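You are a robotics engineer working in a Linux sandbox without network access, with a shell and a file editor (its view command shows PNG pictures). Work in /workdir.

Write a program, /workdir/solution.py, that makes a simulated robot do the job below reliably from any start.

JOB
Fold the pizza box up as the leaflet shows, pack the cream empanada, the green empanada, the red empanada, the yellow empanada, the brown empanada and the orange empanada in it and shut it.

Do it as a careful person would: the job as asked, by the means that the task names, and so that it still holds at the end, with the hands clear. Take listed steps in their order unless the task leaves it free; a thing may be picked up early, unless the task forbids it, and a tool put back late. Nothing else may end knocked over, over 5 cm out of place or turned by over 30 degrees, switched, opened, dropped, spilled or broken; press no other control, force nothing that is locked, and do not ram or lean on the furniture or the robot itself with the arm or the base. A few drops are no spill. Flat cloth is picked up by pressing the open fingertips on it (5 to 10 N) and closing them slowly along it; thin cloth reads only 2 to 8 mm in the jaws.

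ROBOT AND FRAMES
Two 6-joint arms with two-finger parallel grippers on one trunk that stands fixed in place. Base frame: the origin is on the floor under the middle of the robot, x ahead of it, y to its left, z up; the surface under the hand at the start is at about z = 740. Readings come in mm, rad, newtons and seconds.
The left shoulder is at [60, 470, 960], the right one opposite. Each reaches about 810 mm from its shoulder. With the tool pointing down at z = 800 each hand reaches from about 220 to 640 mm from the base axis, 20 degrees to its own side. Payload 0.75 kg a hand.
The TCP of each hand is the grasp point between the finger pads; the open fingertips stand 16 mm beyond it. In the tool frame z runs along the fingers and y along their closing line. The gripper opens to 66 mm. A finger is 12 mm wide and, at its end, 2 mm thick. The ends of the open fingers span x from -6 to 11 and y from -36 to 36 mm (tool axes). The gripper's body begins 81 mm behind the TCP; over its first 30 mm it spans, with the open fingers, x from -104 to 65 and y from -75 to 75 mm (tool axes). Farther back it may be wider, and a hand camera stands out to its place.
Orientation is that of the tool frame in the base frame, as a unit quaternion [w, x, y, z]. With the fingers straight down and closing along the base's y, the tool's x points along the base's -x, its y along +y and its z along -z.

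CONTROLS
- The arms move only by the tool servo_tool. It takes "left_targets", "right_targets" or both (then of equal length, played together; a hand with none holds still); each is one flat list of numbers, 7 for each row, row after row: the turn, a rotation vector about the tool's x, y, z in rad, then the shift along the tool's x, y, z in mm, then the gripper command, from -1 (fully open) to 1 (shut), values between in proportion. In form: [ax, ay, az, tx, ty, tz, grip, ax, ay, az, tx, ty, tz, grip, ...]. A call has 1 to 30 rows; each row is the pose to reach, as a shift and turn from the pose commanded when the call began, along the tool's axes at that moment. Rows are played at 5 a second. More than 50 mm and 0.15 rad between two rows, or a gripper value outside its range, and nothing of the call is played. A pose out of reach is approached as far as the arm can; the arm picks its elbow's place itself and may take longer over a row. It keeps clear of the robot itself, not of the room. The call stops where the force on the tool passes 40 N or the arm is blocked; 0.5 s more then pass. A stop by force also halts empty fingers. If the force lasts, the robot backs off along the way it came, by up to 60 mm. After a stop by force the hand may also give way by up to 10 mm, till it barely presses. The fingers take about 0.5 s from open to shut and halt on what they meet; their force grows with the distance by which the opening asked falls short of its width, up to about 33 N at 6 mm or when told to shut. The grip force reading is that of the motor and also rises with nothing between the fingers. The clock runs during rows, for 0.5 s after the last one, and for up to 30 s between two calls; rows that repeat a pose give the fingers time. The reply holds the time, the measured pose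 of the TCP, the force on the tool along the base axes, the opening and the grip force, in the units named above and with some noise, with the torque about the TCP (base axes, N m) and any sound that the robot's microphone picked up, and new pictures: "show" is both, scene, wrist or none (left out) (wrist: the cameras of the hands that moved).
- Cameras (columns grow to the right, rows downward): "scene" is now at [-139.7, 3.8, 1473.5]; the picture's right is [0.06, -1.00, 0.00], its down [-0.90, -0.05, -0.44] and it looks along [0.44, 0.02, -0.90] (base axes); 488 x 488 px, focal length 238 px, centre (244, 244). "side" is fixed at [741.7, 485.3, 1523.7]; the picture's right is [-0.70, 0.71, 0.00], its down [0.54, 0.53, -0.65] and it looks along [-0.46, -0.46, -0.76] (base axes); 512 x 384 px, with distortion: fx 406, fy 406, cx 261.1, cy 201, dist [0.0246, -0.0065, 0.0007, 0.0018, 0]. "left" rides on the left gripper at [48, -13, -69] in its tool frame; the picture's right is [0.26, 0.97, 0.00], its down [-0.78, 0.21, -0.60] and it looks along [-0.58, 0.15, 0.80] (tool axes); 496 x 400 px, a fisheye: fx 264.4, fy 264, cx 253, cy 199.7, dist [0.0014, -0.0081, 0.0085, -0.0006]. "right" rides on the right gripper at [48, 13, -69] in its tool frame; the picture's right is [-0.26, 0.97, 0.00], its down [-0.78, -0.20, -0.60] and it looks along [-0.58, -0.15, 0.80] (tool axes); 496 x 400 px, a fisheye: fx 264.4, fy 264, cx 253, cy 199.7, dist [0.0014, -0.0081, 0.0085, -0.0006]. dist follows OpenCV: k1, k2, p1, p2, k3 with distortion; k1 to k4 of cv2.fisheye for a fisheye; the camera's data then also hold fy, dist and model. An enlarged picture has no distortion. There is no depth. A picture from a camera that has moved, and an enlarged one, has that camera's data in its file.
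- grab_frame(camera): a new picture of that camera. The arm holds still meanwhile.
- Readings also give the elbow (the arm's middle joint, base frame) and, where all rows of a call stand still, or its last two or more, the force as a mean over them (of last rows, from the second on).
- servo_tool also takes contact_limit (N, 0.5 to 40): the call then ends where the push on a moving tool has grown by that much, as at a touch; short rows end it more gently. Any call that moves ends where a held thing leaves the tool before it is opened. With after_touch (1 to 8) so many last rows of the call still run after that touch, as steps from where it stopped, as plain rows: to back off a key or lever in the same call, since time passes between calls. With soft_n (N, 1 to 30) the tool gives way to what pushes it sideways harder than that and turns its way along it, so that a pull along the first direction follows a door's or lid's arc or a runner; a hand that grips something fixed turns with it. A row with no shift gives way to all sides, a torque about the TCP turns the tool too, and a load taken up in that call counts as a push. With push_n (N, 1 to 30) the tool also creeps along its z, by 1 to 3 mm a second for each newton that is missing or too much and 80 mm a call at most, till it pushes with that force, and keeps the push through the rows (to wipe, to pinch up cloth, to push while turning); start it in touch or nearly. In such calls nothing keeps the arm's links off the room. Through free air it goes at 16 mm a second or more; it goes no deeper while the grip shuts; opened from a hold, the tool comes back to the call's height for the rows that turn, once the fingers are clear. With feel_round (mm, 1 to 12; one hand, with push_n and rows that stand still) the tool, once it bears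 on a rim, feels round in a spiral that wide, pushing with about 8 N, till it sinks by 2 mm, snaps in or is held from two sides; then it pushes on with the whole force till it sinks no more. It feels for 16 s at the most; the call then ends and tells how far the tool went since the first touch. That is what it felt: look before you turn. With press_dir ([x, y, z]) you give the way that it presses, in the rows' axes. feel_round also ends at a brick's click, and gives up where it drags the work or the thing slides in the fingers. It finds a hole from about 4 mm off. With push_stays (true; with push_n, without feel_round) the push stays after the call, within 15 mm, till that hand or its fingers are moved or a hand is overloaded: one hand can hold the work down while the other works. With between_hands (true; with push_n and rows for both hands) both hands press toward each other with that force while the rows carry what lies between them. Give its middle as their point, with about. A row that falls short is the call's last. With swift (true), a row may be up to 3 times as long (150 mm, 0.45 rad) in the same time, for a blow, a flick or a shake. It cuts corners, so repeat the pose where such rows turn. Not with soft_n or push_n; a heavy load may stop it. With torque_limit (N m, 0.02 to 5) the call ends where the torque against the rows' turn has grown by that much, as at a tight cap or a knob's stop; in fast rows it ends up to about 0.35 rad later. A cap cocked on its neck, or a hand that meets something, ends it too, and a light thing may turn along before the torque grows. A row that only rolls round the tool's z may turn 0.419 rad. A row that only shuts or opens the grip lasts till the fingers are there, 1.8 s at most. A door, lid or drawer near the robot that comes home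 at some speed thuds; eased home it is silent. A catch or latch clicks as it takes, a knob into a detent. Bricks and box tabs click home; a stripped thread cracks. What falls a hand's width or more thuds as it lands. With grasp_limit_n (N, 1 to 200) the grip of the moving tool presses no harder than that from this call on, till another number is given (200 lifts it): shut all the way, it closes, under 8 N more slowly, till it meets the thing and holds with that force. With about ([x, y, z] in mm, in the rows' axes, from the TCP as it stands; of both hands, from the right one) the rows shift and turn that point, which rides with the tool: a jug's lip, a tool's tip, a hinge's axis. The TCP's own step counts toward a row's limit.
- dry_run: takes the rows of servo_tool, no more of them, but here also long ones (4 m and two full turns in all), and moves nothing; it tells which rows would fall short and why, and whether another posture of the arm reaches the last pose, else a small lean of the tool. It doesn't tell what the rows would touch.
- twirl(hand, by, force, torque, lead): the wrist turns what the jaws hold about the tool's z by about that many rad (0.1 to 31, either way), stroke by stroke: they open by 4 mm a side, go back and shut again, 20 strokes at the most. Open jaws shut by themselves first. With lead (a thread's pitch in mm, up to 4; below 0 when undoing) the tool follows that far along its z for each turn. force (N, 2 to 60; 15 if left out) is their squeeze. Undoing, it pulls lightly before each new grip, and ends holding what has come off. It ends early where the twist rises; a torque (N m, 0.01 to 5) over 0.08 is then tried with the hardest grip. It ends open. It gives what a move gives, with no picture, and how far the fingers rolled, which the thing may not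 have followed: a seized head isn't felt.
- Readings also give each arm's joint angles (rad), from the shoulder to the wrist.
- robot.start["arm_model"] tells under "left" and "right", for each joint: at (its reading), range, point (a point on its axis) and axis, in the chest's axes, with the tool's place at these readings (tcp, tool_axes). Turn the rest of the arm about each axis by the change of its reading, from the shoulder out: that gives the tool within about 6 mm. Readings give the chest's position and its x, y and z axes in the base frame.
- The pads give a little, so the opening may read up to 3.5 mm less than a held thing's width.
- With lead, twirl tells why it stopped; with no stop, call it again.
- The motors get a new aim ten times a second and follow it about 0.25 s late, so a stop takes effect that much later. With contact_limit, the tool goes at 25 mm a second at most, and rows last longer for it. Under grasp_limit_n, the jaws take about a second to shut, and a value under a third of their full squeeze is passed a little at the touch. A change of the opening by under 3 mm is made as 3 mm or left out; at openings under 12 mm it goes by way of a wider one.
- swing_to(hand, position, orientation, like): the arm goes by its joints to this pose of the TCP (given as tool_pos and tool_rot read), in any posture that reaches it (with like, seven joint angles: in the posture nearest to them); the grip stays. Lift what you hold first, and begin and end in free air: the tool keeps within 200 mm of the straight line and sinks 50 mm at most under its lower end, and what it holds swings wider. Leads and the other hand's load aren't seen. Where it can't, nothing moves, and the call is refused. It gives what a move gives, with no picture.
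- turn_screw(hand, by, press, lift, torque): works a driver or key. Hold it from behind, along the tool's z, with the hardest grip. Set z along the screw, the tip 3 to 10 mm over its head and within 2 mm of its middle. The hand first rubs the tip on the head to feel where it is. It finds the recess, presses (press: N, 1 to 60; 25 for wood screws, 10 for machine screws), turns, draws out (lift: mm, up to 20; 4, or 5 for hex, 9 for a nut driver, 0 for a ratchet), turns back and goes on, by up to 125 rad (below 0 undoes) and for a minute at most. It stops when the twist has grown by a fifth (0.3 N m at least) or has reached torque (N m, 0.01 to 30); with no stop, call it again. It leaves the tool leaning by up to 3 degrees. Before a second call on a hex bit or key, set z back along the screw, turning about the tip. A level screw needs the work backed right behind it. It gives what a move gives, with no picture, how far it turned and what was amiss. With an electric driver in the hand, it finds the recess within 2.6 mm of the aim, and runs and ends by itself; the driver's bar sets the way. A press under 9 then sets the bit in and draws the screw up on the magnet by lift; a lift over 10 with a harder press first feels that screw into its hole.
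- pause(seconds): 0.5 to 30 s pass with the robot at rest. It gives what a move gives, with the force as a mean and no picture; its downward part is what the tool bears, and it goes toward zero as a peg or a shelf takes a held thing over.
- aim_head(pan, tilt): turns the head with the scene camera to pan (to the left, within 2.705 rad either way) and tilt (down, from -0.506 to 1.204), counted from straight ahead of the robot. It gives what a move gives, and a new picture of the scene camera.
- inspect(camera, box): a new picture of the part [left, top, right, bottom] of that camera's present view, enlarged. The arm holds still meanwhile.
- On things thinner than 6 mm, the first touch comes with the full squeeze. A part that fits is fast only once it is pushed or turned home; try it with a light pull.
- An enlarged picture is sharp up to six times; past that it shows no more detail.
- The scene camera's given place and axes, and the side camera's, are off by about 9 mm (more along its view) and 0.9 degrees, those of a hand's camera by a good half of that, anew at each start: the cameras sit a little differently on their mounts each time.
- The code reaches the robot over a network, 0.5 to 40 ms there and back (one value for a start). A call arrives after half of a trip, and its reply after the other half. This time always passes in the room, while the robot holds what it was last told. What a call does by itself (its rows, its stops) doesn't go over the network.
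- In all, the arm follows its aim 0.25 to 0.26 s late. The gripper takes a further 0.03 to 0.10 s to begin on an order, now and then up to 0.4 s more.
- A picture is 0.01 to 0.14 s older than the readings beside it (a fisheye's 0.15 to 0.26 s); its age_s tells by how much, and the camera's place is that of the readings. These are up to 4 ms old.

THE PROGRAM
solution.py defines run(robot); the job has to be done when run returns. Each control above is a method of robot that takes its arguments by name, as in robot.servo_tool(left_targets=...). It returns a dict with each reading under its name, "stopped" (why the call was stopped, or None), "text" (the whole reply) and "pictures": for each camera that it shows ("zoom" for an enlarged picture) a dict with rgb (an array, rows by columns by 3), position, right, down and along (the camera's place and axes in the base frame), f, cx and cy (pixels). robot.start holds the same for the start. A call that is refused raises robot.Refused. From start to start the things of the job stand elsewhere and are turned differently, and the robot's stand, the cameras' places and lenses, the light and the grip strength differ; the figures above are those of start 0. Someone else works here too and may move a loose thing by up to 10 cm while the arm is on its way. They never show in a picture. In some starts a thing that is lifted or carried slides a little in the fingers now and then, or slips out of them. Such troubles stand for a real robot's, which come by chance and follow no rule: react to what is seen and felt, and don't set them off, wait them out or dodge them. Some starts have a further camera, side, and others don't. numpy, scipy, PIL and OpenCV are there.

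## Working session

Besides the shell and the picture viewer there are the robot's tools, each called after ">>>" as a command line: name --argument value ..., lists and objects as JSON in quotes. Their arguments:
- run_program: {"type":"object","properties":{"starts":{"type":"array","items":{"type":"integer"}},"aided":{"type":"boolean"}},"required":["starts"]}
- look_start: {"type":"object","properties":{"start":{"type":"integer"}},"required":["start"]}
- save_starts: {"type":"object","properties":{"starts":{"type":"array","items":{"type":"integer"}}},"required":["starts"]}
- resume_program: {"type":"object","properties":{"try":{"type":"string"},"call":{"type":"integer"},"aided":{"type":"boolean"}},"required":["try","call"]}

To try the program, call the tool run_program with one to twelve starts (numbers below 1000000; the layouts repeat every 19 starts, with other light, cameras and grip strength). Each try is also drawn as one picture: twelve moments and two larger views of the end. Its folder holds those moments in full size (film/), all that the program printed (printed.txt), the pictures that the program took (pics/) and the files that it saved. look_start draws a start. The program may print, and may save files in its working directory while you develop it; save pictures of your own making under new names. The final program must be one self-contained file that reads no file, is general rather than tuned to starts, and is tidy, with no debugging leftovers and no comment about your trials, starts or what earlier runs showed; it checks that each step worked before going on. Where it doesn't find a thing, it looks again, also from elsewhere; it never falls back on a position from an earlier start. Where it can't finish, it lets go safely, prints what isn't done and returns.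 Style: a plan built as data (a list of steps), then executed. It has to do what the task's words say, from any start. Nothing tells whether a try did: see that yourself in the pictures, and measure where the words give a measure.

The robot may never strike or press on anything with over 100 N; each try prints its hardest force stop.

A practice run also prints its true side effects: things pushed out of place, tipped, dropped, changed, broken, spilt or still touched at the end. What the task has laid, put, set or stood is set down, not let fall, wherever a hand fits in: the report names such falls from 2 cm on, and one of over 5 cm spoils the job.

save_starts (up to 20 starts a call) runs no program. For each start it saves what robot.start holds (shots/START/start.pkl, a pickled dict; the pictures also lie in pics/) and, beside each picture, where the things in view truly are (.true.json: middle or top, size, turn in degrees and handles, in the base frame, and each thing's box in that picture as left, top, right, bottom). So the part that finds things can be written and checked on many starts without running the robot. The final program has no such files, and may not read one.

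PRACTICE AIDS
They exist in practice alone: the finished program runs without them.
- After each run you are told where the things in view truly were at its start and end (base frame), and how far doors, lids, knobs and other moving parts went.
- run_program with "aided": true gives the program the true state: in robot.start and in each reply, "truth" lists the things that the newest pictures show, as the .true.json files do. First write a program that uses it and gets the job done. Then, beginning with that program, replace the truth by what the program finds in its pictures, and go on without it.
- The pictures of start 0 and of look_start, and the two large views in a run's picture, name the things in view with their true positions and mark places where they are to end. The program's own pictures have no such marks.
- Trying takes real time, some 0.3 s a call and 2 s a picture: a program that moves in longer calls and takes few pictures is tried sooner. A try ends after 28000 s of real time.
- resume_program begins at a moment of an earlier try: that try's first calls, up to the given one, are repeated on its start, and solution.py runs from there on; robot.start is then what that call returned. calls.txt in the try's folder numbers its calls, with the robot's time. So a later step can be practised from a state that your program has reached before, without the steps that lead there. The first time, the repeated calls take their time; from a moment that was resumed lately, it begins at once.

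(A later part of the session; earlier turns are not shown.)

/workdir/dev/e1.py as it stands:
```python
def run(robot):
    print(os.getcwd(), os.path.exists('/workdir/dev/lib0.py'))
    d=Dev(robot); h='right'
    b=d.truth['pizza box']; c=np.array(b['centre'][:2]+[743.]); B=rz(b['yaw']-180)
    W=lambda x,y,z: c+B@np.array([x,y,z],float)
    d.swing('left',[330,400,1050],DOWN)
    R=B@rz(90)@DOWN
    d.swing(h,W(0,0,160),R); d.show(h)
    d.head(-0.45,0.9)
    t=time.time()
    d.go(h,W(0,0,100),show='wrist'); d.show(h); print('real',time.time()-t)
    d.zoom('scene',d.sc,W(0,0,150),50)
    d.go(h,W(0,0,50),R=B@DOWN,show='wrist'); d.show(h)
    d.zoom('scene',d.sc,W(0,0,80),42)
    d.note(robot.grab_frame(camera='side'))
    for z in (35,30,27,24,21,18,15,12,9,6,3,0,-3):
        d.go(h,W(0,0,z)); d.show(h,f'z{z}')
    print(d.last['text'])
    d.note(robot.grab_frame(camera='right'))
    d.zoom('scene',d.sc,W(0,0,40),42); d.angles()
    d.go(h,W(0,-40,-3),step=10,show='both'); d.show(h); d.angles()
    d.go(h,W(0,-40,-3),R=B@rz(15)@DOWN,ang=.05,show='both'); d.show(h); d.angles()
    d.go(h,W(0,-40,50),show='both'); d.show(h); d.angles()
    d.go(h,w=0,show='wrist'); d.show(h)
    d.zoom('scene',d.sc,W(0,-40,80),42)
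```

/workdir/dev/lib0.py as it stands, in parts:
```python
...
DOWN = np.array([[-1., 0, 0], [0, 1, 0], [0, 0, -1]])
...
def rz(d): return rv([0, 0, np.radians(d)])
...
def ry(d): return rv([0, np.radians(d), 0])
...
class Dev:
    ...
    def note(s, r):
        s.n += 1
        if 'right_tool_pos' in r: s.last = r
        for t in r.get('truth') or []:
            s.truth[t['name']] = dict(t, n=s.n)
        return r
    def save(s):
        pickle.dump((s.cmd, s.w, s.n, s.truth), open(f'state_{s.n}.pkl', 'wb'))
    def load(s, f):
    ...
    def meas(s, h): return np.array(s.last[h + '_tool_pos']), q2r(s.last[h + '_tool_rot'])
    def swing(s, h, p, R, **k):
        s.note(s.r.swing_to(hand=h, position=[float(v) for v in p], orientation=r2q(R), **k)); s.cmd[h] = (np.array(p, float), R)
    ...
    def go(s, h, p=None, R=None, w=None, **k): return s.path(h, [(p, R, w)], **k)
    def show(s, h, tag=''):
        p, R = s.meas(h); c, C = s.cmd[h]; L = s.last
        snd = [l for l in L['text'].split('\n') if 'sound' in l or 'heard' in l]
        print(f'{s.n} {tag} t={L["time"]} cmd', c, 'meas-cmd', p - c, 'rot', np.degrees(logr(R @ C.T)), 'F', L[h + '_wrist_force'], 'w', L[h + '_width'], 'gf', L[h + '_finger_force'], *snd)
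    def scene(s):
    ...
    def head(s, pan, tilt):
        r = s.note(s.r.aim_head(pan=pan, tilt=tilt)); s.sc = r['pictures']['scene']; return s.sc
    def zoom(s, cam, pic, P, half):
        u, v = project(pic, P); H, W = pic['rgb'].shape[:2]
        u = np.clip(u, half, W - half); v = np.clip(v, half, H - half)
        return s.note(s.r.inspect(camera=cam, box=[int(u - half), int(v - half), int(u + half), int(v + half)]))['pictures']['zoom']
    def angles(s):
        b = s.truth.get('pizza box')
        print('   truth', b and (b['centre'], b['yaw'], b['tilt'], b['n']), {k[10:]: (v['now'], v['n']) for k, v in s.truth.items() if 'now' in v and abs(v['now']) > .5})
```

View /workdir/tmp/m.png

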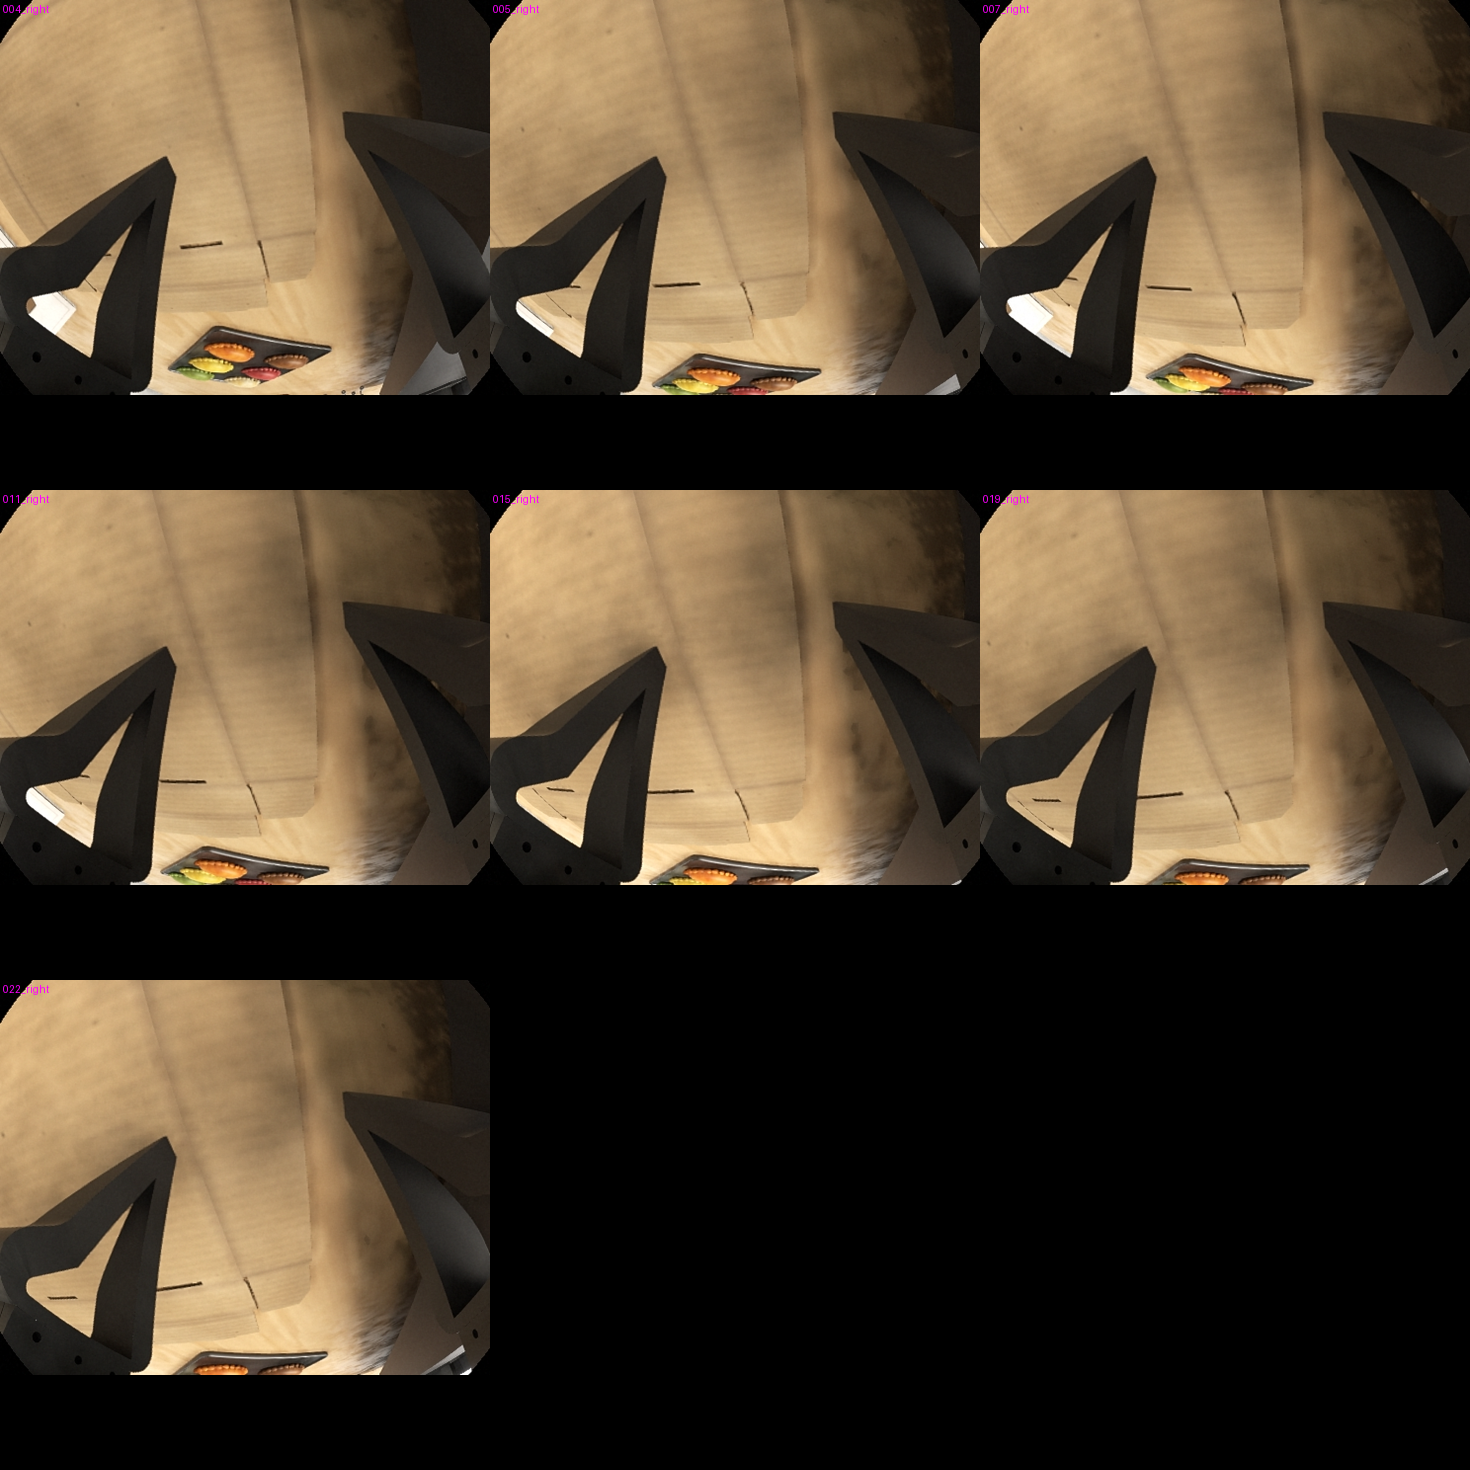

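```bash
cd /workdir; python3 - <<'EOF'
s=open('dev/lib0.py').read()
s=s.replace("snd = [l for l in L['text'].split('\\n') if 'sound' in l or 'heard' in l]","snd = [l for l in L['text'].split('\\n') if not l.startswith(('time:', 'left_', 'right_', 'chest', 'head pan', 'right joints allow', 'left joints allow', 'stops so far'))]")
open('dev/lib0.py','w').write(s)
EOF
cat > dev/e2.py <<'EOF'
def run(robot):
    d=Dev(robot); h='right'
    b=d.truth['pizza box']; c=np.array(b['centre'][:2]+[743.]); B=rz(b['yaw']-180)
    W=lambda x,y,z: c+B@np.array([x,y,z],float)
    d.swing('left',[330,400,1050],DOWN)
    R0=B@rz(90)@DOWN
    TIP=np.array([0,0,16.])
    def pose(x,y,z,lean):
        R=B@ry(lean)@rz(90)@DOWN
        return W(x,y,z)-R@TIP,R
    d.swing(h,W(0,0,160),R0); d.show(h)
    for x in (-126,-60,60,126):
        for z in (120,60,30,15,30,60,59,58,57,56,52):
            d.go(h,*pose(x,0,z,0)); d.show(h,f'x{x} z{z}')
        d.note(robot.pause(seconds=3)); d.show(h,'pause')
    print(d.last['text'])
EOF
cat dev/lib0.py dev/e2.py > solution.py
```

```text
(no output)
```

>>> run_program --starts '[18]'

```text
start 18: the program crashed; ended at 0 s after 0 calls; force stops 0; side effects: none; picture: runs/005_start18/film.png
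truly, at the start (base frame, mm): pizza box middle [383.0, -314.0, 741.0], turned 170.0 degrees; empanada middle [460.0, 176.0, 754.0], turned 134.0 degrees; pizza box inside top [383.0, -316.0, 743.0], turned 170.0 degrees; empanada middle [524.0, 101.0, 754.0], turned 124.0 degrees; empanada middle [401.0, 126.0, 754.0], turned 127.0 degrees; empanada middle [465.0, 50.0, 754.0], turned 137.0 degrees; empanada middle [341.0, 75.0, 754.0], turned 135.0 degrees; empanada middle [405.0, 0.0, 754.0], turned 126.0 degrees; baking sheet middle [434.0, 89.0, 744.0], turned 130.0 degrees; pizza box front wall middle [405.0, -185.0, 741.0], turned to -0.0 degrees (shut 90.0, open 0.0); pizza box right front ear middle [282.0, -162.0, 741.0], turned to -0.0 degrees (shut 90.0, open 0.0); pizza box right side middle [259.0, -293.0, 741.0], turned to 0.0 degrees (shut 90.0, open 0.0); pizza box wall top middle [410.0, -158.0, 741.0], turned to 0.0 degrees (shut 90.0, open 0.0); pizza box inner wall middle [414.0, -132.0, 741.0], turned to 0.0 degrees (shut 90.0, open 0.0); pizza box left front ear middle [529.0, -205.0, 741.0], turned to -0.0 degrees (shut 90.0, open 0.0); pizza box left side middle [507.0, -336.0, 741.0], turned to 0.0 degrees (shut 90.0, open 0.0)
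truly, at the end (base frame, mm): pizza box middle [383.0, -314.0, 741.0], turned 170.0 degrees; empanada middle [460.0, 176.0, 754.0], turned 134.0 degrees; pizza box inside top [383.0, -316.0, 743.0], turned 170.0 degrees; empanada middle [524.0, 101.0, 754.0], turned 124.0 degrees; empanada middle [401.0, 126.0, 754.0], turned 127.0 degrees; empanada middle [465.0, 50.0, 754.0], turned 137.0 degrees; empanada middle [341.0, 75.0, 754.0], turned 135.0 degrees; empanada middle [405.0, 0.0, 754.0], turned 126.0 degrees; baking sheet middle [434.0, 89.0, 744.0], turned 130.0 degrees; pizza box front wall middle [405.0, -185.0, 741.0], turned to -0.0 degrees (shut 90.0, open 0.0); pizza box right front ear middle [282.0, -162.0, 741.0], turned to -0.0 degrees (shut 90.0, open 0.0); pizza box right side middle [259.0, -293.0, 741.0], turned to 0.0 degrees (shut 90.0, open 0.0); pizza box wall top middle [410.0, -158.0, 741.0], turned to 0.0 degrees (shut 90.0, open 0.0); pizza box inner wall middle [414.0, -132.0, 741.0], turned to 0.0 degrees (shut 90.0, open 0.0); pizza box left front ear middle [529.0, -205.0, 741.0], turned to -0.0 degrees (shut 90.0, open 0.0); pizza box left side middle [507.0, -336.0, 741.0], turned to 0.0 degrees (shut 90.0, open 0.0)
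truly, parts that move: pizza box front wall turns from 90 (shut) to 0 (open) degrees: -0 at the start, -0 to -0 on the way, -0 at the end; pizza box right front ear turns from 90 (shut) to 0 (open) degrees: -0 at the start, -0 to -0 on the way, -0 at the end; pizza box right side turns from 90 (shut) to 0 (open) degrees: 0 at the start, 0 to 0 on the way, 0 at the end; pizza box wall top turns from 90 (shut) to 0 (open) degrees: 0 at the start, 0 to 0 on the way, 0 at the end; pizza box inner wall turns from 90 (shut) to 0 (open) degrees: 0 at the start, 0 to 0 on the way, 0 at the end; pizza box left front ear turns from 90 (shut) to 0 (open) degrees: -0 at the start, -0 to -0 on the way, -0 at the end; pizza box left side turns from 90 (shut) to 0 (open) degrees: 0 at the start, 0 to 0 on the way, 0 at the end
Traceback (most recent call last):
  File "solution.py", line 76, in run
    b=d.truth['pizza box']; c=np.array(b['centre'][:2]+[743.]); B=rz(b['yaw']-180)
      ~~~~~~~^^^^^^^^^^^^^
KeyError: 'pizza box'
```

>>> run_program --starts '[18]' --aided true

```text
start 18: the program ran to its end; ended at 55 s after 50 calls; force stops 0; side effects: none; picture: runs/006_start18/film.png
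truly, at the start (base frame, mm): pizza box middle [383.0, -314.0, 741.0], turned 170.0 degrees; empanada middle [460.0, 176.0, 754.0], turned 134.0 degrees; pizza box inside top [383.0, -316.0, 743.0], turned 170.0 degrees; empanada middle [524.0, 101.0, 754.0], turned 124.0 degrees; empanada middle [401.0, 126.0, 754.0], turned 127.0 degrees; empanada middle [465.0, 50.0, 754.0], turned 137.0 degrees; empanada middle [341.0, 75.0, 754.0], turned 135.0 degrees; empanada middle [405.0, 0.0, 754.0], turned 126.0 degrees; baking sheet middle [434.0, 89.0, 744.0], turned 130.0 degrees; pizza box front wall middle [405.0, -185.0, 741.0], turned to -0.0 degrees (shut 90.0, open 0.0); pizza box right front ear middle [282.0, -162.0, 741.0], turned to -0.0 degrees (shut 90.0, open 0.0); pizza box right side middle [259.0, -293.0, 741.0], turned to 0.0 degrees (shut 90.0, open 0.0); pizza box wall top middle [410.0, -158.0, 741.0], turned to 0.0 degrees (shut 90.0, open 0.0); pizza box inner wall middle [414.0, -132.0, 741.0], turned to 0.0 degrees (shut 90.0, open 0.0); pizza box left front ear middle [529.0, -205.0, 741.0], turned to -0.0 degrees (shut 90.0, open 0.0); pizza box left side middle [507.0, -336.0, 741.0], turned to 0.0 degrees (shut 90.0, open 0.0)
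truly, at the end (base frame, mm): pizza box middle [383.0, -314.0, 741.0], turned 170.0 degrees; empanada middle [460.0, 176.0, 754.0], turned 134.0 degrees; pizza box inside top [383.0, -316.0, 743.0], turned 170.0 degrees; empanada middle [524.0, 101.0, 754.0], turned 124.0 degrees; empanada middle [401.0, 126.0, 754.0], turned 127.0 degrees; empanada middle [465.0, 50.0, 754.0], turned 137.0 degrees; empanada middle [341.0, 75.0, 754.0], turned 135.0 degrees; empanada middle [405.0, 0.0, 754.0], turned 126.0 degrees; pizza box left side middle [507.0, -336.0, 741.0], turned to 0.0 degrees (shut 90.0, open 0.0); pizza box left back ear middle [484.0, -464.0, 741.0], turned to 0.0 degrees (shut 90.0, open 0.0); pizza box left front ear middle [529.0, -205.0, 741.0], turned to -0.0 degrees (shut 90.0, open 0.0); pizza box leaflet middle [673.0, -359.0, 873.0], turned -95.0 degrees; pizza box back wall middle [361.0, -443.0, 741.0], turned to -0.0 degrees (shut 90.0, open 0.0); pizza box front wall middle [405.0, -185.0, 741.0], turned to -0.0 degrees (shut 90.0, open 0.0); pizza box wall top middle [410.0, -158.0, 741.0], turned to 0.0 degrees (shut 90.0, open 0.0); pizza box inner wall middle [414.0, -132.0, 741.0], turned to 0.0 degrees (shut 90.0, open 0.0)
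truly, parts that move: pizza box front wall turns from 90 (shut) to 0 (open) degrees: -0 at the start, -0 to -0 on the way, -0 at the end; pizza box right front ear turns from 90 (shut) to 0 (open) degrees: -0 at the start, -0 to -0 on the way, -0 at the end; pizza box right side turns from 90 (shut) to 0 (open) degrees: 0 at the start, 0 to 0 on the way, 0 at the end; pizza box wall top turns from 90 (shut) to 0 (open) degrees: 0 at the start, 0 to 0 on the way, 0 at the end; pizza box inner wall turns from 90 (shut) to 0 (open) degrees: 0 at the start, 0 to 0 on the way, 0 at the end; pizza box left front ear turns from 90 (shut) to 0 (open) degrees: -0 at the start, -0 to -0 on the way, -0 at the end; pizza box left side turns from 90 (shut) to 0 (open) degrees: 0 at the start, 0 to 0 on the way, 0 at the end; pizza box back wall turns from 90 (shut) to 0 (open) degrees: -0 at the start, -0 to -0 on the way, -0 at the end
 F [-2.0, -1.3, 1.2] w 65.9 gf 0.0
38 pause t=42.4 cmd [ 442.1 -324.4  811. ] meas-cmd [-6.2 -1.3 -7.3] rot [-0.5  1.1  0. ] F [-1.2, -0.4, 0.3] w 65.9 gf 0.1
39 x126 z120 t=43.7 cmd [ 507.1 -335.9  879. ] meas-cmd [-7.  -0.  -7.8] rot [-0.3  0.9 -0.1] F [-4.2, -0.5, -0.5] w 65.9 gf 0.1
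40 x126 z60 t=44.8 cmd [ 507.1 -335.9  819. ] meas-cmd [-2.9  0.9 -4.1] rot [-0.2  0.4  0. ] F [0.6, -0.7, 1.8] w 65.9 gf 0.1
41 x126 z30 t=45.7 cmd [ 507.1 -335.9  789. ] meas-cmd [-2.3  1.1 -3.1] rot [-0.1  0.5  0. ] F [0.7, 0.5, 2.3] w 65.9 gf 0.1
42 x126 z15 t=46.4 cmd [ 507.1 -335.9  774. ] meas-cmd [-2.6  0.7 -2.5] rot [-0.1  0.5  0. ] F [0.8, -0.2, 1.2] w 65.9 gf 0.0
43 x126 z30 t=47.1 cmd [ 507.1 -335.9  789. ] meas-cmd [ -8.1  -1.6 -17.7] rot [-0.6  2.   0. ] F [1.5, 0.6, -2.3] w 65.9 gf 0.1
44 x126 z60 t=48.0 cmd [ 507.1 -335.9  819. ] meas-cmd [ -9.9  -2.2 -18.3] rot [-0.7  2.3  0. ] F [-1.6, -0.3, -2.0] w 65.9 gf 0.1
45 x126 z59 t=48.8 cmd [ 507.1 -335.9  818. ] meas-cmd [ -9.1  -2.  -16.5] rot [-0.8  2.2  0. ] F [0.8, 0.4, -1.9] w 65.9 gf 0.1
46 x126 z58 t=49.5 cmd [ 507.1 -335.9  817. ] meas-cmd [ -9.   -1.9 -15.5] rot [-0.8  2.2  0. ] F [0.4, 0.5, -1.1] w 65.9 gf 0.1
47 x126 z57 t=50.2 cmd [ 507.1 -335.9  816. ] meas-cmd [ -8.3  -1.8 -14.5] rot [-0.7  1.8  0. ] F [1.3, -0.3, -1.4] w 65.9 gf 0.0
48 x126 z56 t=50.9 cmd [ 507.1 -335.9  815. ] meas-cmd [ -8.   -1.7 -13.5] rot [-0.7  1.8  0. ] F [-0.7, -0.1, -0.2] w 65.9 gf 0.0
49 x126 z52 t=51.7 cmd [ 507.1 -335.9  811. ] meas-cmd [-6.6 -1.1 -9.7] rot [-0.4  1.4  0. ] F [-0.8, 0.1, -0.6] w 65.9 gf 0.1
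50 pause t=55.2 cmd [ 507.1 -335.9  811. ] meas-cmd [-6.3 -1.  -9.7] rot [-0.5  1.3  0. ] F [0.0, 0.9, 0.6] w 65.9 gf 0.1
time: 55.2
left_tool_pos: [330.3, 397.9, 1044.7]
left_tool_rot: [-0.009, 0.002, 1.0, 0.002]
left_wrist_force: [3.7, -1.9, 0.5]
left_mean force: [3.11, -1.54, 1.14]
left_moment: [-0.03, -0.03, 0.06]
left_width: 65.9
left_finger_force: 0.1
left_joint angles: [0.26, -0.248, 0.0, 1.89, 0.0, 1.518, 0.257]
left_elbow: [45.0, 474.0, 1264.9]
right_tool_pos: [500.8, -336.9, 801.3]
right_tool_rot: [-0.012, -0.643, 0.766, 0.004]
right_wrist_force: [0.0, 0.9, 0.6]
right_mean force: [0.37, 0.3, 0.0]
right_moment: [-0.03, 0.0, -0.04]
right_width: 65.9
right_finger_force: 0.1
right_joint angles: [0.293, 0.604, 0.0, 1.578, -0.002, 0.984, -1.101]
right_elbow: [269.9, -407.0, 1173.0]
chest position: [-0.0, -0.0, 960.0]
chest axes: [[1.0, 0.0, 0.0], [0.0, 1.0, 0.0], [0.0, 0.0, 1.0]]
head pan, tilt: [-0.223, 0.841]
```

```bash
cd /workdir; head -26 runs/006*/printed.txt | cut -c1-260
```

```text
2  t=3.4 cmd [ 383. -314.  903.] meas-cmd [-1.6  0.9 -2.3] rot [-0.3  0.2 -0.1] F [-0.3, 0.2, 1.6] w 65.9 gf 0.1
3 x-126 z120 t=5.1 cmd [ 258.9 -292.1  879. ] meas-cmd [-0.1 -1.2 -4.4] rot [-0.7  0.6  0.1] F [1.8, 1.5, -1.2] w 65.9 gf 0.0
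4 x-126 z60 t=6.2 cmd [ 258.9 -292.1  819. ] meas-cmd [-0.5 -1.1 -1.2] rot [-0.1  0.1  0. ] F [0.5, 0.4, 0.7] w 65.9 gf 0.1
5 x-126 z30 t=7.1 cmd [ 258.9 -292.1  789. ] meas-cmd [-1.1 -1.5 -0.8] rot [-0.1  0.1  0. ] F [1.0, -0.2, 1.9] w 65.9 gf 0.1
6 x-126 z15 t=7.8 cmd [ 258.9 -292.1  774. ] meas-cmd [-0.8 -1.2 -1.2] rot [-0.1  0.1  0. ] F [1.7, 0.2, 1.7] w 65.9 gf 0.0
7 x-126 z30 t=8.5 cmd [ 258.9 -292.1  789. ] meas-cmd [-3.3 -3.6 -6.1] rot [-0.6  0.5  0. ] F [1.4, 1.2, -2.8] w 65.9 gf 0.1
8 x-126 z60 t=9.4 cmd [ 258.9 -292.1  819. ] meas-cmd [-5.4 -5.7 -8.9] rot [-1.   1.1  0. ] F [0.5, -0.7, -2.5] w 65.9 gf 0.1
9 x-126 z59 t=10.2 cmd [ 258.9 -292.1  818. ] meas-cmd [-5.5 -5.8 -7.7] rot [-1.   1.1  0. ] F [-0.2, -1.1, -2.8] w 65.9 gf 0.1
10 x-126 z58 t=10.9 cmd [ 258.9 -292.1  817. ] meas-cmd [-5.4 -5.7 -6.7] rot [-1.   1.1  0. ] F [0.0, -0.1, -1.8] w 65.9 gf 0.1
11 x-126 z57 t=11.6 cmd [ 258.9 -292.1  816. ] meas-cmd [-5.4 -5.7 -5.7] rot [-1.   1.1  0. ] F [-0.2, -0.2, -1.6] w 65.9 gf 0.0
12 x-126 z56 t=12.3 cmd [ 258.9 -292.1  815. ] meas-cmd [-4.9 -5.2 -4.7] rot [-0.9  0.9  0. ] F [0.0, -1.6, 0.1] w 65.9 gf 0.1
13 x-126 z52 t=13.0 cmd [ 258.9 -292.1  811. ] meas-cmd [-2.8 -3.1 -1.3] rot [-0.2  0.3  0. ] F [-0.4, -0.1, 1.0] w 65.9 gf 0.1
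14 pause t=16.5 cmd [ 258.9 -292.1  811. ] meas-cmd [-2.7 -3.  -1.4] rot [-0.2  0.3  0. ] F [-0.5, -0.3, 1.3] w 65.9 gf 0.1
15 x-60 z120 t=17.8 cmd [ 323.9 -303.6  879. ] meas-cmd [ -7.1  -2.6 -11.2] rot [-1.   1.4  0. ] F [0.4, 1.0, -1.9] w 65.9 gf 0.1
16 x-60 z60 t=18.9 cmd [ 323.9 -303.6  819. ] meas-cmd [-2.4  0.6 -1.2] rot [-0.1  0.2  0. ] F [0.1, 0.9, 0.9] w 65.9 gf 0.0
17 x-60 z30 t=19.8 cmd [ 323.9 -303.6  789. ] meas-cmd [-2.   1.1 -1.8] rot [-0.1  0.2  0. ] F [0.2, 1.1, 1.5] w 65.9 gf 0.1
18 x-60 z15 t=20.5 cmd [ 323.9 -303.6  774. ] meas-cmd [-2.   1.3 -1.1] rot [-0.1  0.2  0. ] F [0.0, 0.1, 0.7] w 65.9 gf 0.1
19 x-60 z30 t=21.3 cmd [ 323.9 -303.6  789. ] meas-cmd [-4.8 -1.3 -8. ] rot [-0.6  1.   0. ] F [1.4, 1.0, -1.8] w 65.9 gf 0.0
20 x-60 z60 t=22.2 cmd [ 323.9 -303.6  819. ] meas-cmd [-7.9 -4.2 -9.4] rot [-1.   1.4  0. ] F [-0.2, 0.0, -2.8] w 65.9 gf 0.1
21 x-60 z59 t=22.9 cmd [ 323.9 -303.6  818. ] meas-cmd [-7.6 -4.  -7.7] rot [-0.9  1.4  0. ] F [-0.3, 0.6, -1.5] w 65.9 gf 0.0
22 x-60 z58 t=23.6 cmd [ 323.9 -303.6  817. ] meas-cmd [-7.1 -3.6 -6.8] rot [-0.8  1.1  0. ] F [-0.1, 0.6, -0.8] w 65.9 gf 0.0
23 x-60 z57 t=24.3 cmd [ 323.9 -303.6  816. ] meas-cmd [-6.4 -3.5 -5.7] rot [-0.7  1.   0. ] F [-0.5, -0.5, -0.6] w 65.9 gf 0.1
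24 x-60 z56 t=25.0 cmd [ 323.9 -303.6  815. ] meas-cmd [-6.  -3.2 -4.7] rot [-0.6  1.   0. ] F [-1.1, -1.3, 0.0] w 65.9 gf 0.0
25 x-60 z52 t=25.7 cmd [ 323.9 -303.6  811. ] meas-cmd [-5.  -2.4 -2.9] rot [-0.5  0.6  0. ] F [-2.6, -0.8, 1.3] w 65.9 gf 0.1
26 pause t=29.2 cmd [ 323.9 -303.6  811. ] meas-cmd [-4.9 -2.3 -2.9] rot [-0.5  0.6  0. ] F [-0.7, -0.6, 1.3] w 65.9 gf 0.2
27 x60 z120 t=30.9 cmd [ 442.1 -324.4  879. ] meas-cmd [-7.2 -0.8 -8.2] rot [-0.4  0.8  0. ] F [-3.2, -0.9, 0.5] w 65.9 gf 0.0
```

```bash
cd /workdir; cat > dev/e2.py <<'EOF'
def run(robot):
    d=Dev(robot); h='right'
    b=d.truth['pizza box']; c=np.array(b['centre'][:2]+[743.]); B=rz(b['yaw']-180)
    W=lambda x,y,z: c+B@np.array([x,y,z],float)
    d.swing('left',[330,400,1050],DOWN)
    R0=B@rz(90)@DOWN
    TIP=np.array([0,0,16.])
    def pose(x,y,z,lean):
        R=B@ry(lean)@rz(90)@DOWN
        return W(x,y,z)-R@TIP,R
    d.swing(h,W(0,0,160),R0); d.show(h)
    for x in (-126,126):
      d.go(h,*pose(x,0,60,0))
      for z in (15,10,5,1,-2,-5):
        d.go(h,*pose(x,0,z,0),step=3); d.show(h,f'x{x} z{z}')
      d.go(h,*pose(x,0,60,0))
EOF
cat dev/lib0.py dev/e2.py > solution.py
```

```text
(no output)
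```

>>> run_program --starts '[18]' --aided true

```text
start 18: the program ran to its end; ended at 26 s after 18 calls; force stops 0; side effects: none; picture: runs/007_start18/film.png
truly, at the start (base frame, mm): pizza box middle [383.0, -314.0, 741.0], turned 170.0 degrees; empanada middle [460.0, 176.0, 754.0], turned 134.0 degrees; pizza box inside top [383.0, -316.0, 743.0], turned 170.0 degrees; empanada middle [524.0, 101.0, 754.0], turned 124.0 degrees; empanada middle [401.0, 126.0, 754.0], turned 127.0 degrees; empanada middle [465.0, 50.0, 754.0], turned 137.0 degrees; empanada middle [341.0, 75.0, 754.0], turned 135.0 degrees; empanada middle [405.0, 0.0, 754.0], turned 126.0 degrees; baking sheet middle [434.0, 89.0, 744.0], turned 130.0 degrees; pizza box front wall middle [405.0, -185.0, 741.0], turned to -0.0 degrees (shut 90.0, open 0.0); pizza box right front ear middle [282.0, -162.0, 741.0], turned to -0.0 degrees (shut 90.0, open 0.0); pizza box right side middle [259.0, -293.0, 741.0], turned to 0.0 degrees (shut 90.0, open 0.0); pizza box wall top middle [410.0, -158.0, 741.0], turned to 0.0 degrees (shut 90.0, open 0.0); pizza box inner wall middle [414.0, -132.0, 741.0], turned to 0.0 degrees (shut 90.0, open 0.0); pizza box left front ear middle [529.0, -205.0, 741.0], turned to -0.0 degrees (shut 90.0, open 0.0); pizza box left side middle [507.0, -336.0, 741.0], turned to 0.0 degrees (shut 90.0, open 0.0)
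truly, at the end (base frame, mm): pizza box middle [383.0, -314.0, 741.0], turned 170.0 degrees; empanada middle [460.0, 176.0, 754.0], turned 134.0 degrees; pizza box inside top [382.0, -316.0, 743.0], turned 170.0 degrees; empanada middle [524.0, 101.0, 754.0], turned 124.0 degrees; empanada middle [401.0, 126.0, 754.0], turned 127.0 degrees; empanada middle [465.0, 50.0, 754.0], turned 137.0 degrees; empanada middle [341.0, 75.0, 754.0], turned 135.0 degrees; empanada middle [405.0, 0.0, 754.0], turned 126.0 degrees; pizza box left side middle [507.0, -336.0, 742.0], turned to 0.0 degrees (shut 90.0, open 0.0); pizza box left back ear middle [484.0, -464.0, 742.0], turned to 0.0 degrees (shut 90.0, open 0.0); pizza box left front ear middle [529.0, -205.0, 742.0], turned to 0.0 degrees (shut 90.0, open 0.0); pizza box leaflet middle [673.0, -359.0, 873.0], turned -95.0 degrees; pizza box back wall middle [360.0, -443.0, 742.0], turned to 0.0 degrees (shut 90.0, open 0.0); pizza box front wall middle [405.0, -185.0, 742.0], turned to 0.0 degrees (shut 90.0, open 0.0); pizza box wall top middle [410.0, -158.0, 742.0], turned to -0.0 degrees (shut 90.0, open 0.0); pizza box inner wall middle [414.0, -132.0, 742.0], turned to -0.0 degrees (shut 90.0, open 0.0)
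truly, parts that move: pizza box front wall turns from 90 (shut) to 0 (open) degrees: -0 at the start, -0 to -0 on the way, 0 at the end; pizza box right front ear turns from 90 (shut) to 0 (open) degrees: -0 at the start, -0 to -0 on the way, 0 at the end; pizza box right side turns from 90 (shut) to 0 (open) degrees: 0 at the start, 0 to 0 on the way, 0 at the end; pizza box wall top turns from 90 (shut) to 0 (open) degrees: 0 at the start, 0 to 0 on the way, -0 at the end; pizza box inner wall turns from 90 (shut) to 0 (open) degrees: 0 at the start, 0 to 0 on the way, -0 at the end; pizza box left front ear turns from 90 (shut) to 0 (open) degrees: -0 at the start, -0 to -0 on the way, 0 at the end; pizza box left side turns from 90 (shut) to 0 (open) degrees: 0 at the start, 0 to 0 on the way, 0 at the end; pizza box back wall turns from 90 (shut) to 0 (open) degrees: -0 at the start, -0 to -0 on the way, 0 at the end
2  t=3.4 cmd [ 383. -314.  903.] meas-cmd [-2.4  1.  -2.3] rot [-0.4  0.3  0. ] F [0.0, 1.4, 2.1] w 65.9 gf 0.0
4 x-126 z15 t=8.8 cmd [ 258.9 -292.1  774. ] meas-cmd [-0.5 -1.2 -1.5] rot [-0.2  0.   0. ] F [0.2, -0.1, 1.3] w 65.9 gf 0.1
5 x-126 z10 t=9.7 cmd [ 258.9 -292.1  769. ] meas-cmd [-0.4 -1.1 -1.2] rot [-0.2  0.   0. ] F [1.2, 0.2, 2.2] w 65.9 gf 0.0
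6 x-126 z5 t=10.6 cmd [ 258.9 -292.1  764. ] meas-cmd [-0.4 -1.  -0.8] rot [-0.2  0.   0.1] F [0.6, 0.5, 1.8] w 65.9 gf 0.2
7 x-126 z1 t=11.6 cmd [ 258.9 -292.1  760. ] meas-cmd [-0.4 -1.  -0.7] rot [-0.2  0.   0.1] F [1.0, -0.1, 1.7] w 65.9 gf 0.0
8 x-126 z-2 t=12.3 cmd [ 258.9 -292.1  757. ] meas-cmd [-0.1 -1.   1.9] rot [-0.2 -0.1  0. ] F [-1.7, -2.2, 15.9] w 65.5 gf 0.1
9 x-126 z-5 t=13.0 cmd [ 258.9 -292.1  754. ] meas-cmd [ 0.3 -1.   4.9] rot [-0.1 -0.2 -0.1] F [-5.5, -5.8, 29.3] w 65.1 gf 0.0
12 x126 z15 t=20.3 cmd [ 507.1 -335.9  774. ] meas-cmd [-4.  -0.1 -4.7] rot [-0.3  0.5  0. ] F [-0.2, 0.0, 2.3] w 65.9 gf 0.0
13 x126 z10 t=21.2 cmd [ 507.1 -335.9  769. ] meas-cmd [-3.4  0.3 -3.7] rot [-0.3  0.5  0. ] F [-0.4, -0.1, 0.9] w 65.9 gf 0.1
14 x126 z5 t=22.1 cmd [ 507.1 -335.9  764. ] meas-cmd [-3.6  0.2 -4.5] rot [-0.3  0.5  0. ] F [0.3, -1.0, 1.7] w 65.9 gf 0.1
15 x126 z1 t=23.1 cmd [ 507.1 -335.9  760. ] meas-cmd [-3.4  0.2 -0.9] rot [-0.3  0.5  0. ] F [-2.4, -1.1, 7.4] w 65.9 gf 0.0
16 x126 z-2 t=23.8 cmd [ 507.1 -335.9  757. ] meas-cmd [-3.3  0.2  2.1] rot [-0.2  0.4  0. ] F [-3.7, -2.1, 12.7] w 65.9 gf 0.0
17 x126 z-5 t=24.5 cmd [ 507.1 -335.9  754. ] meas-cmd [-3.2  0.2  5. ] rot [-0.2  0.4  0. ] F [-5.6, -2.8, 17.6] w 65.9 gf 0.0
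```

```bash
cd /workdir; python3 - <<'EOF'
s=open('dev/lib0.py').read()
s=s.replace("        snd = [l for l in L['text'].split('\\n') if not l.startswith(('time:', 'left_', 'right_', 'chest', 'head pan', 'right joints allow', 'left joints allow', 'stops so far'))]\n","        snd = []\n")
s=s.replace("        if 'right_tool_pos' in r: s.last = r\n","""        if 'right_tool_pos' in r:
            s.last = r
            for l in r['text'].split('\\n'):
                if not l.startswith(('time:', 'left_', 'right_', 'chest', 'head pan', 'right joints allow', 'left joints allow', 'stops so far')): print(f'  [{s.n}]', l)
""")
open('dev/lib0.py','w').write(s)
EOF
cat > dev/e2.py <<'EOF'
def run(robot):
    d=Dev(robot); h='right'
    b=d.truth['pizza box']; c=np.array(b['centre'][:2]+[743.]); B=rz(b['yaw']-180)
    W=lambda x,y,z: c+B@np.array([x,y,z],float)
    d.swing('left',[330,400,1050],DOWN)
    R0=B@rz(90)@DOWN
    TIP=np.array([0,0,16.])
    def pose(x,y,z,lean):
        R=B@ry(lean)@rz(90)@DOWN
        return W(x,y,z)-R@TIP,R
    d.swing(h,W(0,0,160),R0); d.show(h)
    d.go(h,*pose(-126,0,15,0))
    d.go(h,*pose(-126,0,15,-8),step=5,ang=.03); d.show(h)
    d.swing(h,W(0,0,160),R0); d.show(h)
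    d.head(-0.45,0.9)
    d.go(h,*pose(128,0,60,0))
    for lean in (-8,-4,0,4,8):
        d.go(h,*pose(128,0,15,lean),step=5,ang=.03)
        d.go(h,*pose(128,0,-1+abs(lean)*.58,lean),step=3,show='wrist' if lean==4 else 'none'); d.show(h,f'lean {lean}')
        p,R=d.meas(h); print('    tips',B.T@(p+R@[0,-33,16]-c),B.T@(p+R@[0,33,16]-c),d.last['right_moment'])
        d.go(h,*pose(128,0,25,lean),step=8,ang=.03)
    d.save()
EOF
cat dev/lib0.py dev/e2.py > solution.py
```

```text
(no output)
```

>>> run_program --starts '[18]' --aided true

```text
start 18: the program ran to its end; ended at 32 s after 22 calls; force stops 0; side effects: none; picture: runs/008_start18/film.png
truly, at the start (base frame, mm): pizza box middle [383.0, -314.0, 741.0], turned 170.0 degrees; empanada middle [460.0, 176.0, 754.0], turned 134.0 degrees; pizza box inside top [383.0, -316.0, 743.0], turned 170.0 degrees; empanada middle [524.0, 101.0, 754.0], turned 124.0 degrees; empanada middle [401.0, 126.0, 754.0], turned 127.0 degrees; empanada middle [465.0, 50.0, 754.0], turned 137.0 degrees; empanada middle [341.0, 75.0, 754.0], turned 135.0 degrees; empanada middle [405.0, 0.0, 754.0], turned 126.0 degrees; baking sheet middle [434.0, 89.0, 744.0], turned 130.0 degrees; pizza box front wall middle [405.0, -185.0, 741.0], turned to -0.0 degrees (shut 90.0, open 0.0); pizza box right front ear middle [282.0, -162.0, 741.0], turned to -0.0 degrees (shut 90.0, open 0.0); pizza box right side middle [259.0, -293.0, 741.0], turned to 0.0 degrees (shut 90.0, open 0.0); pizza box wall top middle [410.0, -158.0, 741.0], turned to 0.0 degrees (shut 90.0, open 0.0); pizza box inner wall middle [414.0, -132.0, 741.0], turned to 0.0 degrees (shut 90.0, open 0.0); pizza box left front ear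 middle [529.0, -205.0, 741.0], turned to -0.0 degrees (shut 90.0, open 0.0); pizza box left side middle [507.0, -336.0, 741.0], turned to 0.0 degrees (shut 90.0, open 0.0)
truly, at the end (base frame, mm): pizza box middle [382.0, -315.0, 742.0], turned 170.0 degrees; empanada middle [460.0, 176.0, 754.0], turned 134.0 degrees; pizza box inside top [382.0, -316.0, 743.0], turned 170.0 degrees; empanada middle [524.0, 101.0, 754.0], turned 124.0 degrees; empanada middle [401.0, 126.0, 754.0], turned 127.0 degrees; empanada middle [465.0, 50.0, 754.0], turned 137.0 degrees; empanada middle [341.0, 75.0, 754.0], turned 135.0 degrees; empanada middle [405.0, 0.0, 754.0], turned 126.0 degrees; pizza box left side middle [506.0, -336.0, 742.0], turned to 0.0 degrees (shut 90.0, open 0.0); pizza box left back ear middle [484.0, -464.0, 742.0], turned to 0.0 degrees (shut 90.0, open 0.0); pizza box left front ear middle [528.0, -205.0, 742.0], turned to 0.0 degrees (shut 90.0, open 0.0); pizza box leaflet middle [673.0, -359.0, 873.0], turned -95.0 degrees; pizza box back wall middle [360.0, -444.0, 741.0], turned to -0.0 degrees (shut 90.0, open 0.0); pizza box front wall middle [404.0, -186.0, 742.0], turned to 0.0 degrees (shut 90.0, open 0.0); pizza box wall top middle [409.0, -159.0, 742.0], turned to -0.0 degrees (shut 90.0, open 0.0); pizza box inner wall middle [413.0, -132.0, 742.0], turned to -0.0 degrees (shut 90.0, open 0.0)
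truly, parts that move: pizza box front wall turns from 90 (shut) to 0 (open) degrees: -0 at the start, -0 to -0 on the way, 0 at the end; pizza box right front ear turns from 90 (shut) to 0 (open) degrees: -0 at the start, -0 to -0 on the way, -0 at the end; pizza box right side turns from 90 (shut) to 0 (open) degrees: 0 at the start, 0 to 0 on the way, 0 at the end; pizza box wall top turns from 90 (shut) to 0 (open) degrees: 0 at the start, 0 to 0 on the way, -0 at the end; pizza box inner wall turns from 90 (shut) to 0 (open) degrees: 0 at the start, 0 to 0 on the way, -0 at the end; pizza box left front ear turns from 90 (shut) to 0 (open) degrees: -0 at the start, -0 to -0 on the way, 0 at the end; pizza box left side turns from 90 (shut) to 0 (open) degrees: 0 at the start, 0 to 0 on the way, 0 at the end; pizza box back wall turns from 90 (shut) to 0 (open) degrees: -0 at the start, -0 to -0 on the way, -0 at the end
2  t=3.4 cmd [ 383. -314.  903.] meas-cmd [-2.3  1.  -2.1] rot [-0.4  0.3  0. ] F [-0.1, 1.2, 1.9] w 65.9 gf 0.0
4  t=7.0 cmd [ 256.7 -291.7  773.8] meas-cmd [-1.  -2.8 -4.9] rot [-0.7  1.4  0.1] F [2.6, 2.0, -1.7] w 65.9 gf 0.0
5  t=8.5 cmd [ 383. -314.  903.] meas-cmd [ -6.   -2.5 -12.8] rot [-1.1  1.8 -0.2] F [0.2, 0.3, -1.6] w 65.9 gf 0.0
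9 lean -8 t=15.4 cmd [ 506.9 -335.8  762.5] meas-cmd [-2.4 -2.5  0.8] rot [-0.4  0.7 -0.1] F [-3.9, -1.6, 11.9] w 65.9 gf 0.0
    tips [158.7  -3.    8.7] [93.2 -2.9  0.2] [0.01, 0.51, 0.09]
12 lean -4 t=19.1 cmd [ 508.  -336.   760.3] meas-cmd [-7.8 -0.4  0.2] rot [-0.6  1.2  0.4] F [-9.1, -2.9, 16.6] w 65.9 gf 0.8
    tips [153.1  -1.7   3.2] [87.2 -2.2 -0.2] [-0.01, 0.67, 0.09]
15 lean 0 t=23.0 cmd [ 509.1 -336.2  758. ] meas-cmd [-5.5 -0.1  0.9] rot [-0.4  0.7  0.2] F [-4.6, -2.4, 11.0] w 65.9 gf 0.0
    tips [155.5  -1.1  -0.4] [89.5 -1.3  0.2] [0.0, 0.5, -0.04]
18 lean 4 t=27.0 cmd [ 510.2 -336.4  760.3] meas-cmd [-7.   0.1 -1.5] rot [-0.7  1.   0.2] F [-8.9, -3.1, 11.3] w 65.1 gf 0.1
    tips [153.8  -1.2  -3. ] [88.  -1.4  2.7] [-0.12, -0.19, -0.05]
21 lean 8 t=30.5 cmd [ 511.2 -336.6  762.5] meas-cmd [-6.9 -0.5 -1.2] rot [-0.6  1.2  0.1] F [-9.0, -2.2, 10.4] w 65.1 gf 0.0
    tips [153.5  -1.9  -2.7] [88.4 -1.9  7.7] [-0.08, -0.19, -0.06]
```

```bash
cd /workdir; cat > dev/e3.py <<'EOF'
def run(robot):
    d=Dev(robot); h='right'
    b=d.truth['pizza box']; c=np.array(b['centre'][:2]+[743.]); B=rz(b['yaw']-180)
    W=lambda x,y,z: c+B@np.array([x,y,z],float)
    d.swing('left',[330,400,1050],DOWN)
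    R0=B@rz(90)@DOWN
    def pose(x,y,z,lean,w):   # (x,y,z): the inner tip
        R=B@ry(lean)@rz(90)@DOWN
        return W(x,y,z)-R@np.array([0,w/2,16.]),R,w
    def rep(tag):
        d.show(h,tag); p,R=d.meas(h); w=d.last['right_width']
        print('    tips',B.T@(p+R@[0,w/2,16]-c),B.T@(p+R@[0,-w/2,16]-c),d.last['right_moment']); d.angles()
    d.swing(h,W(0,0,160),R0)
    d.head(-0.45,0.9)
    d.go(h,*pose(93,0,60,2.8,66))
    d.go(h,*pose(93,0,15,2.8,66),show='wrist'); rep('above')
    d.go(h,*pose(93,0,-1,2.8,66),step=3,show='wrist'); rep('down')
    d.go(h,*pose(96,0,-1,2.8,56),wstep=3.4,show='wrist'); rep('closed')
    for lean in (-5,-12,-20,-28):
        d.go(h,*pose(96,0,-1,lean,56),ang=.04,show='wrist'); rep(f'lean {lean}')
    d.zoom('scene',d.sc,W(100,0,40),42); d.angles()
    d.save()
    d.go(h,*pose(93,0,-1,-28,66),show='wrist'); rep('open')
    d.go(h,*pose(93,0,20,0,66),ang=.06,show='wrist'); rep('up')
    d.note(robot.pause(seconds=5)); d.note(robot.grab_frame(camera='right')); d.angles()
EOF
cat dev/lib0.py dev/e3.py > solution.py
```

```text
(no output)
```

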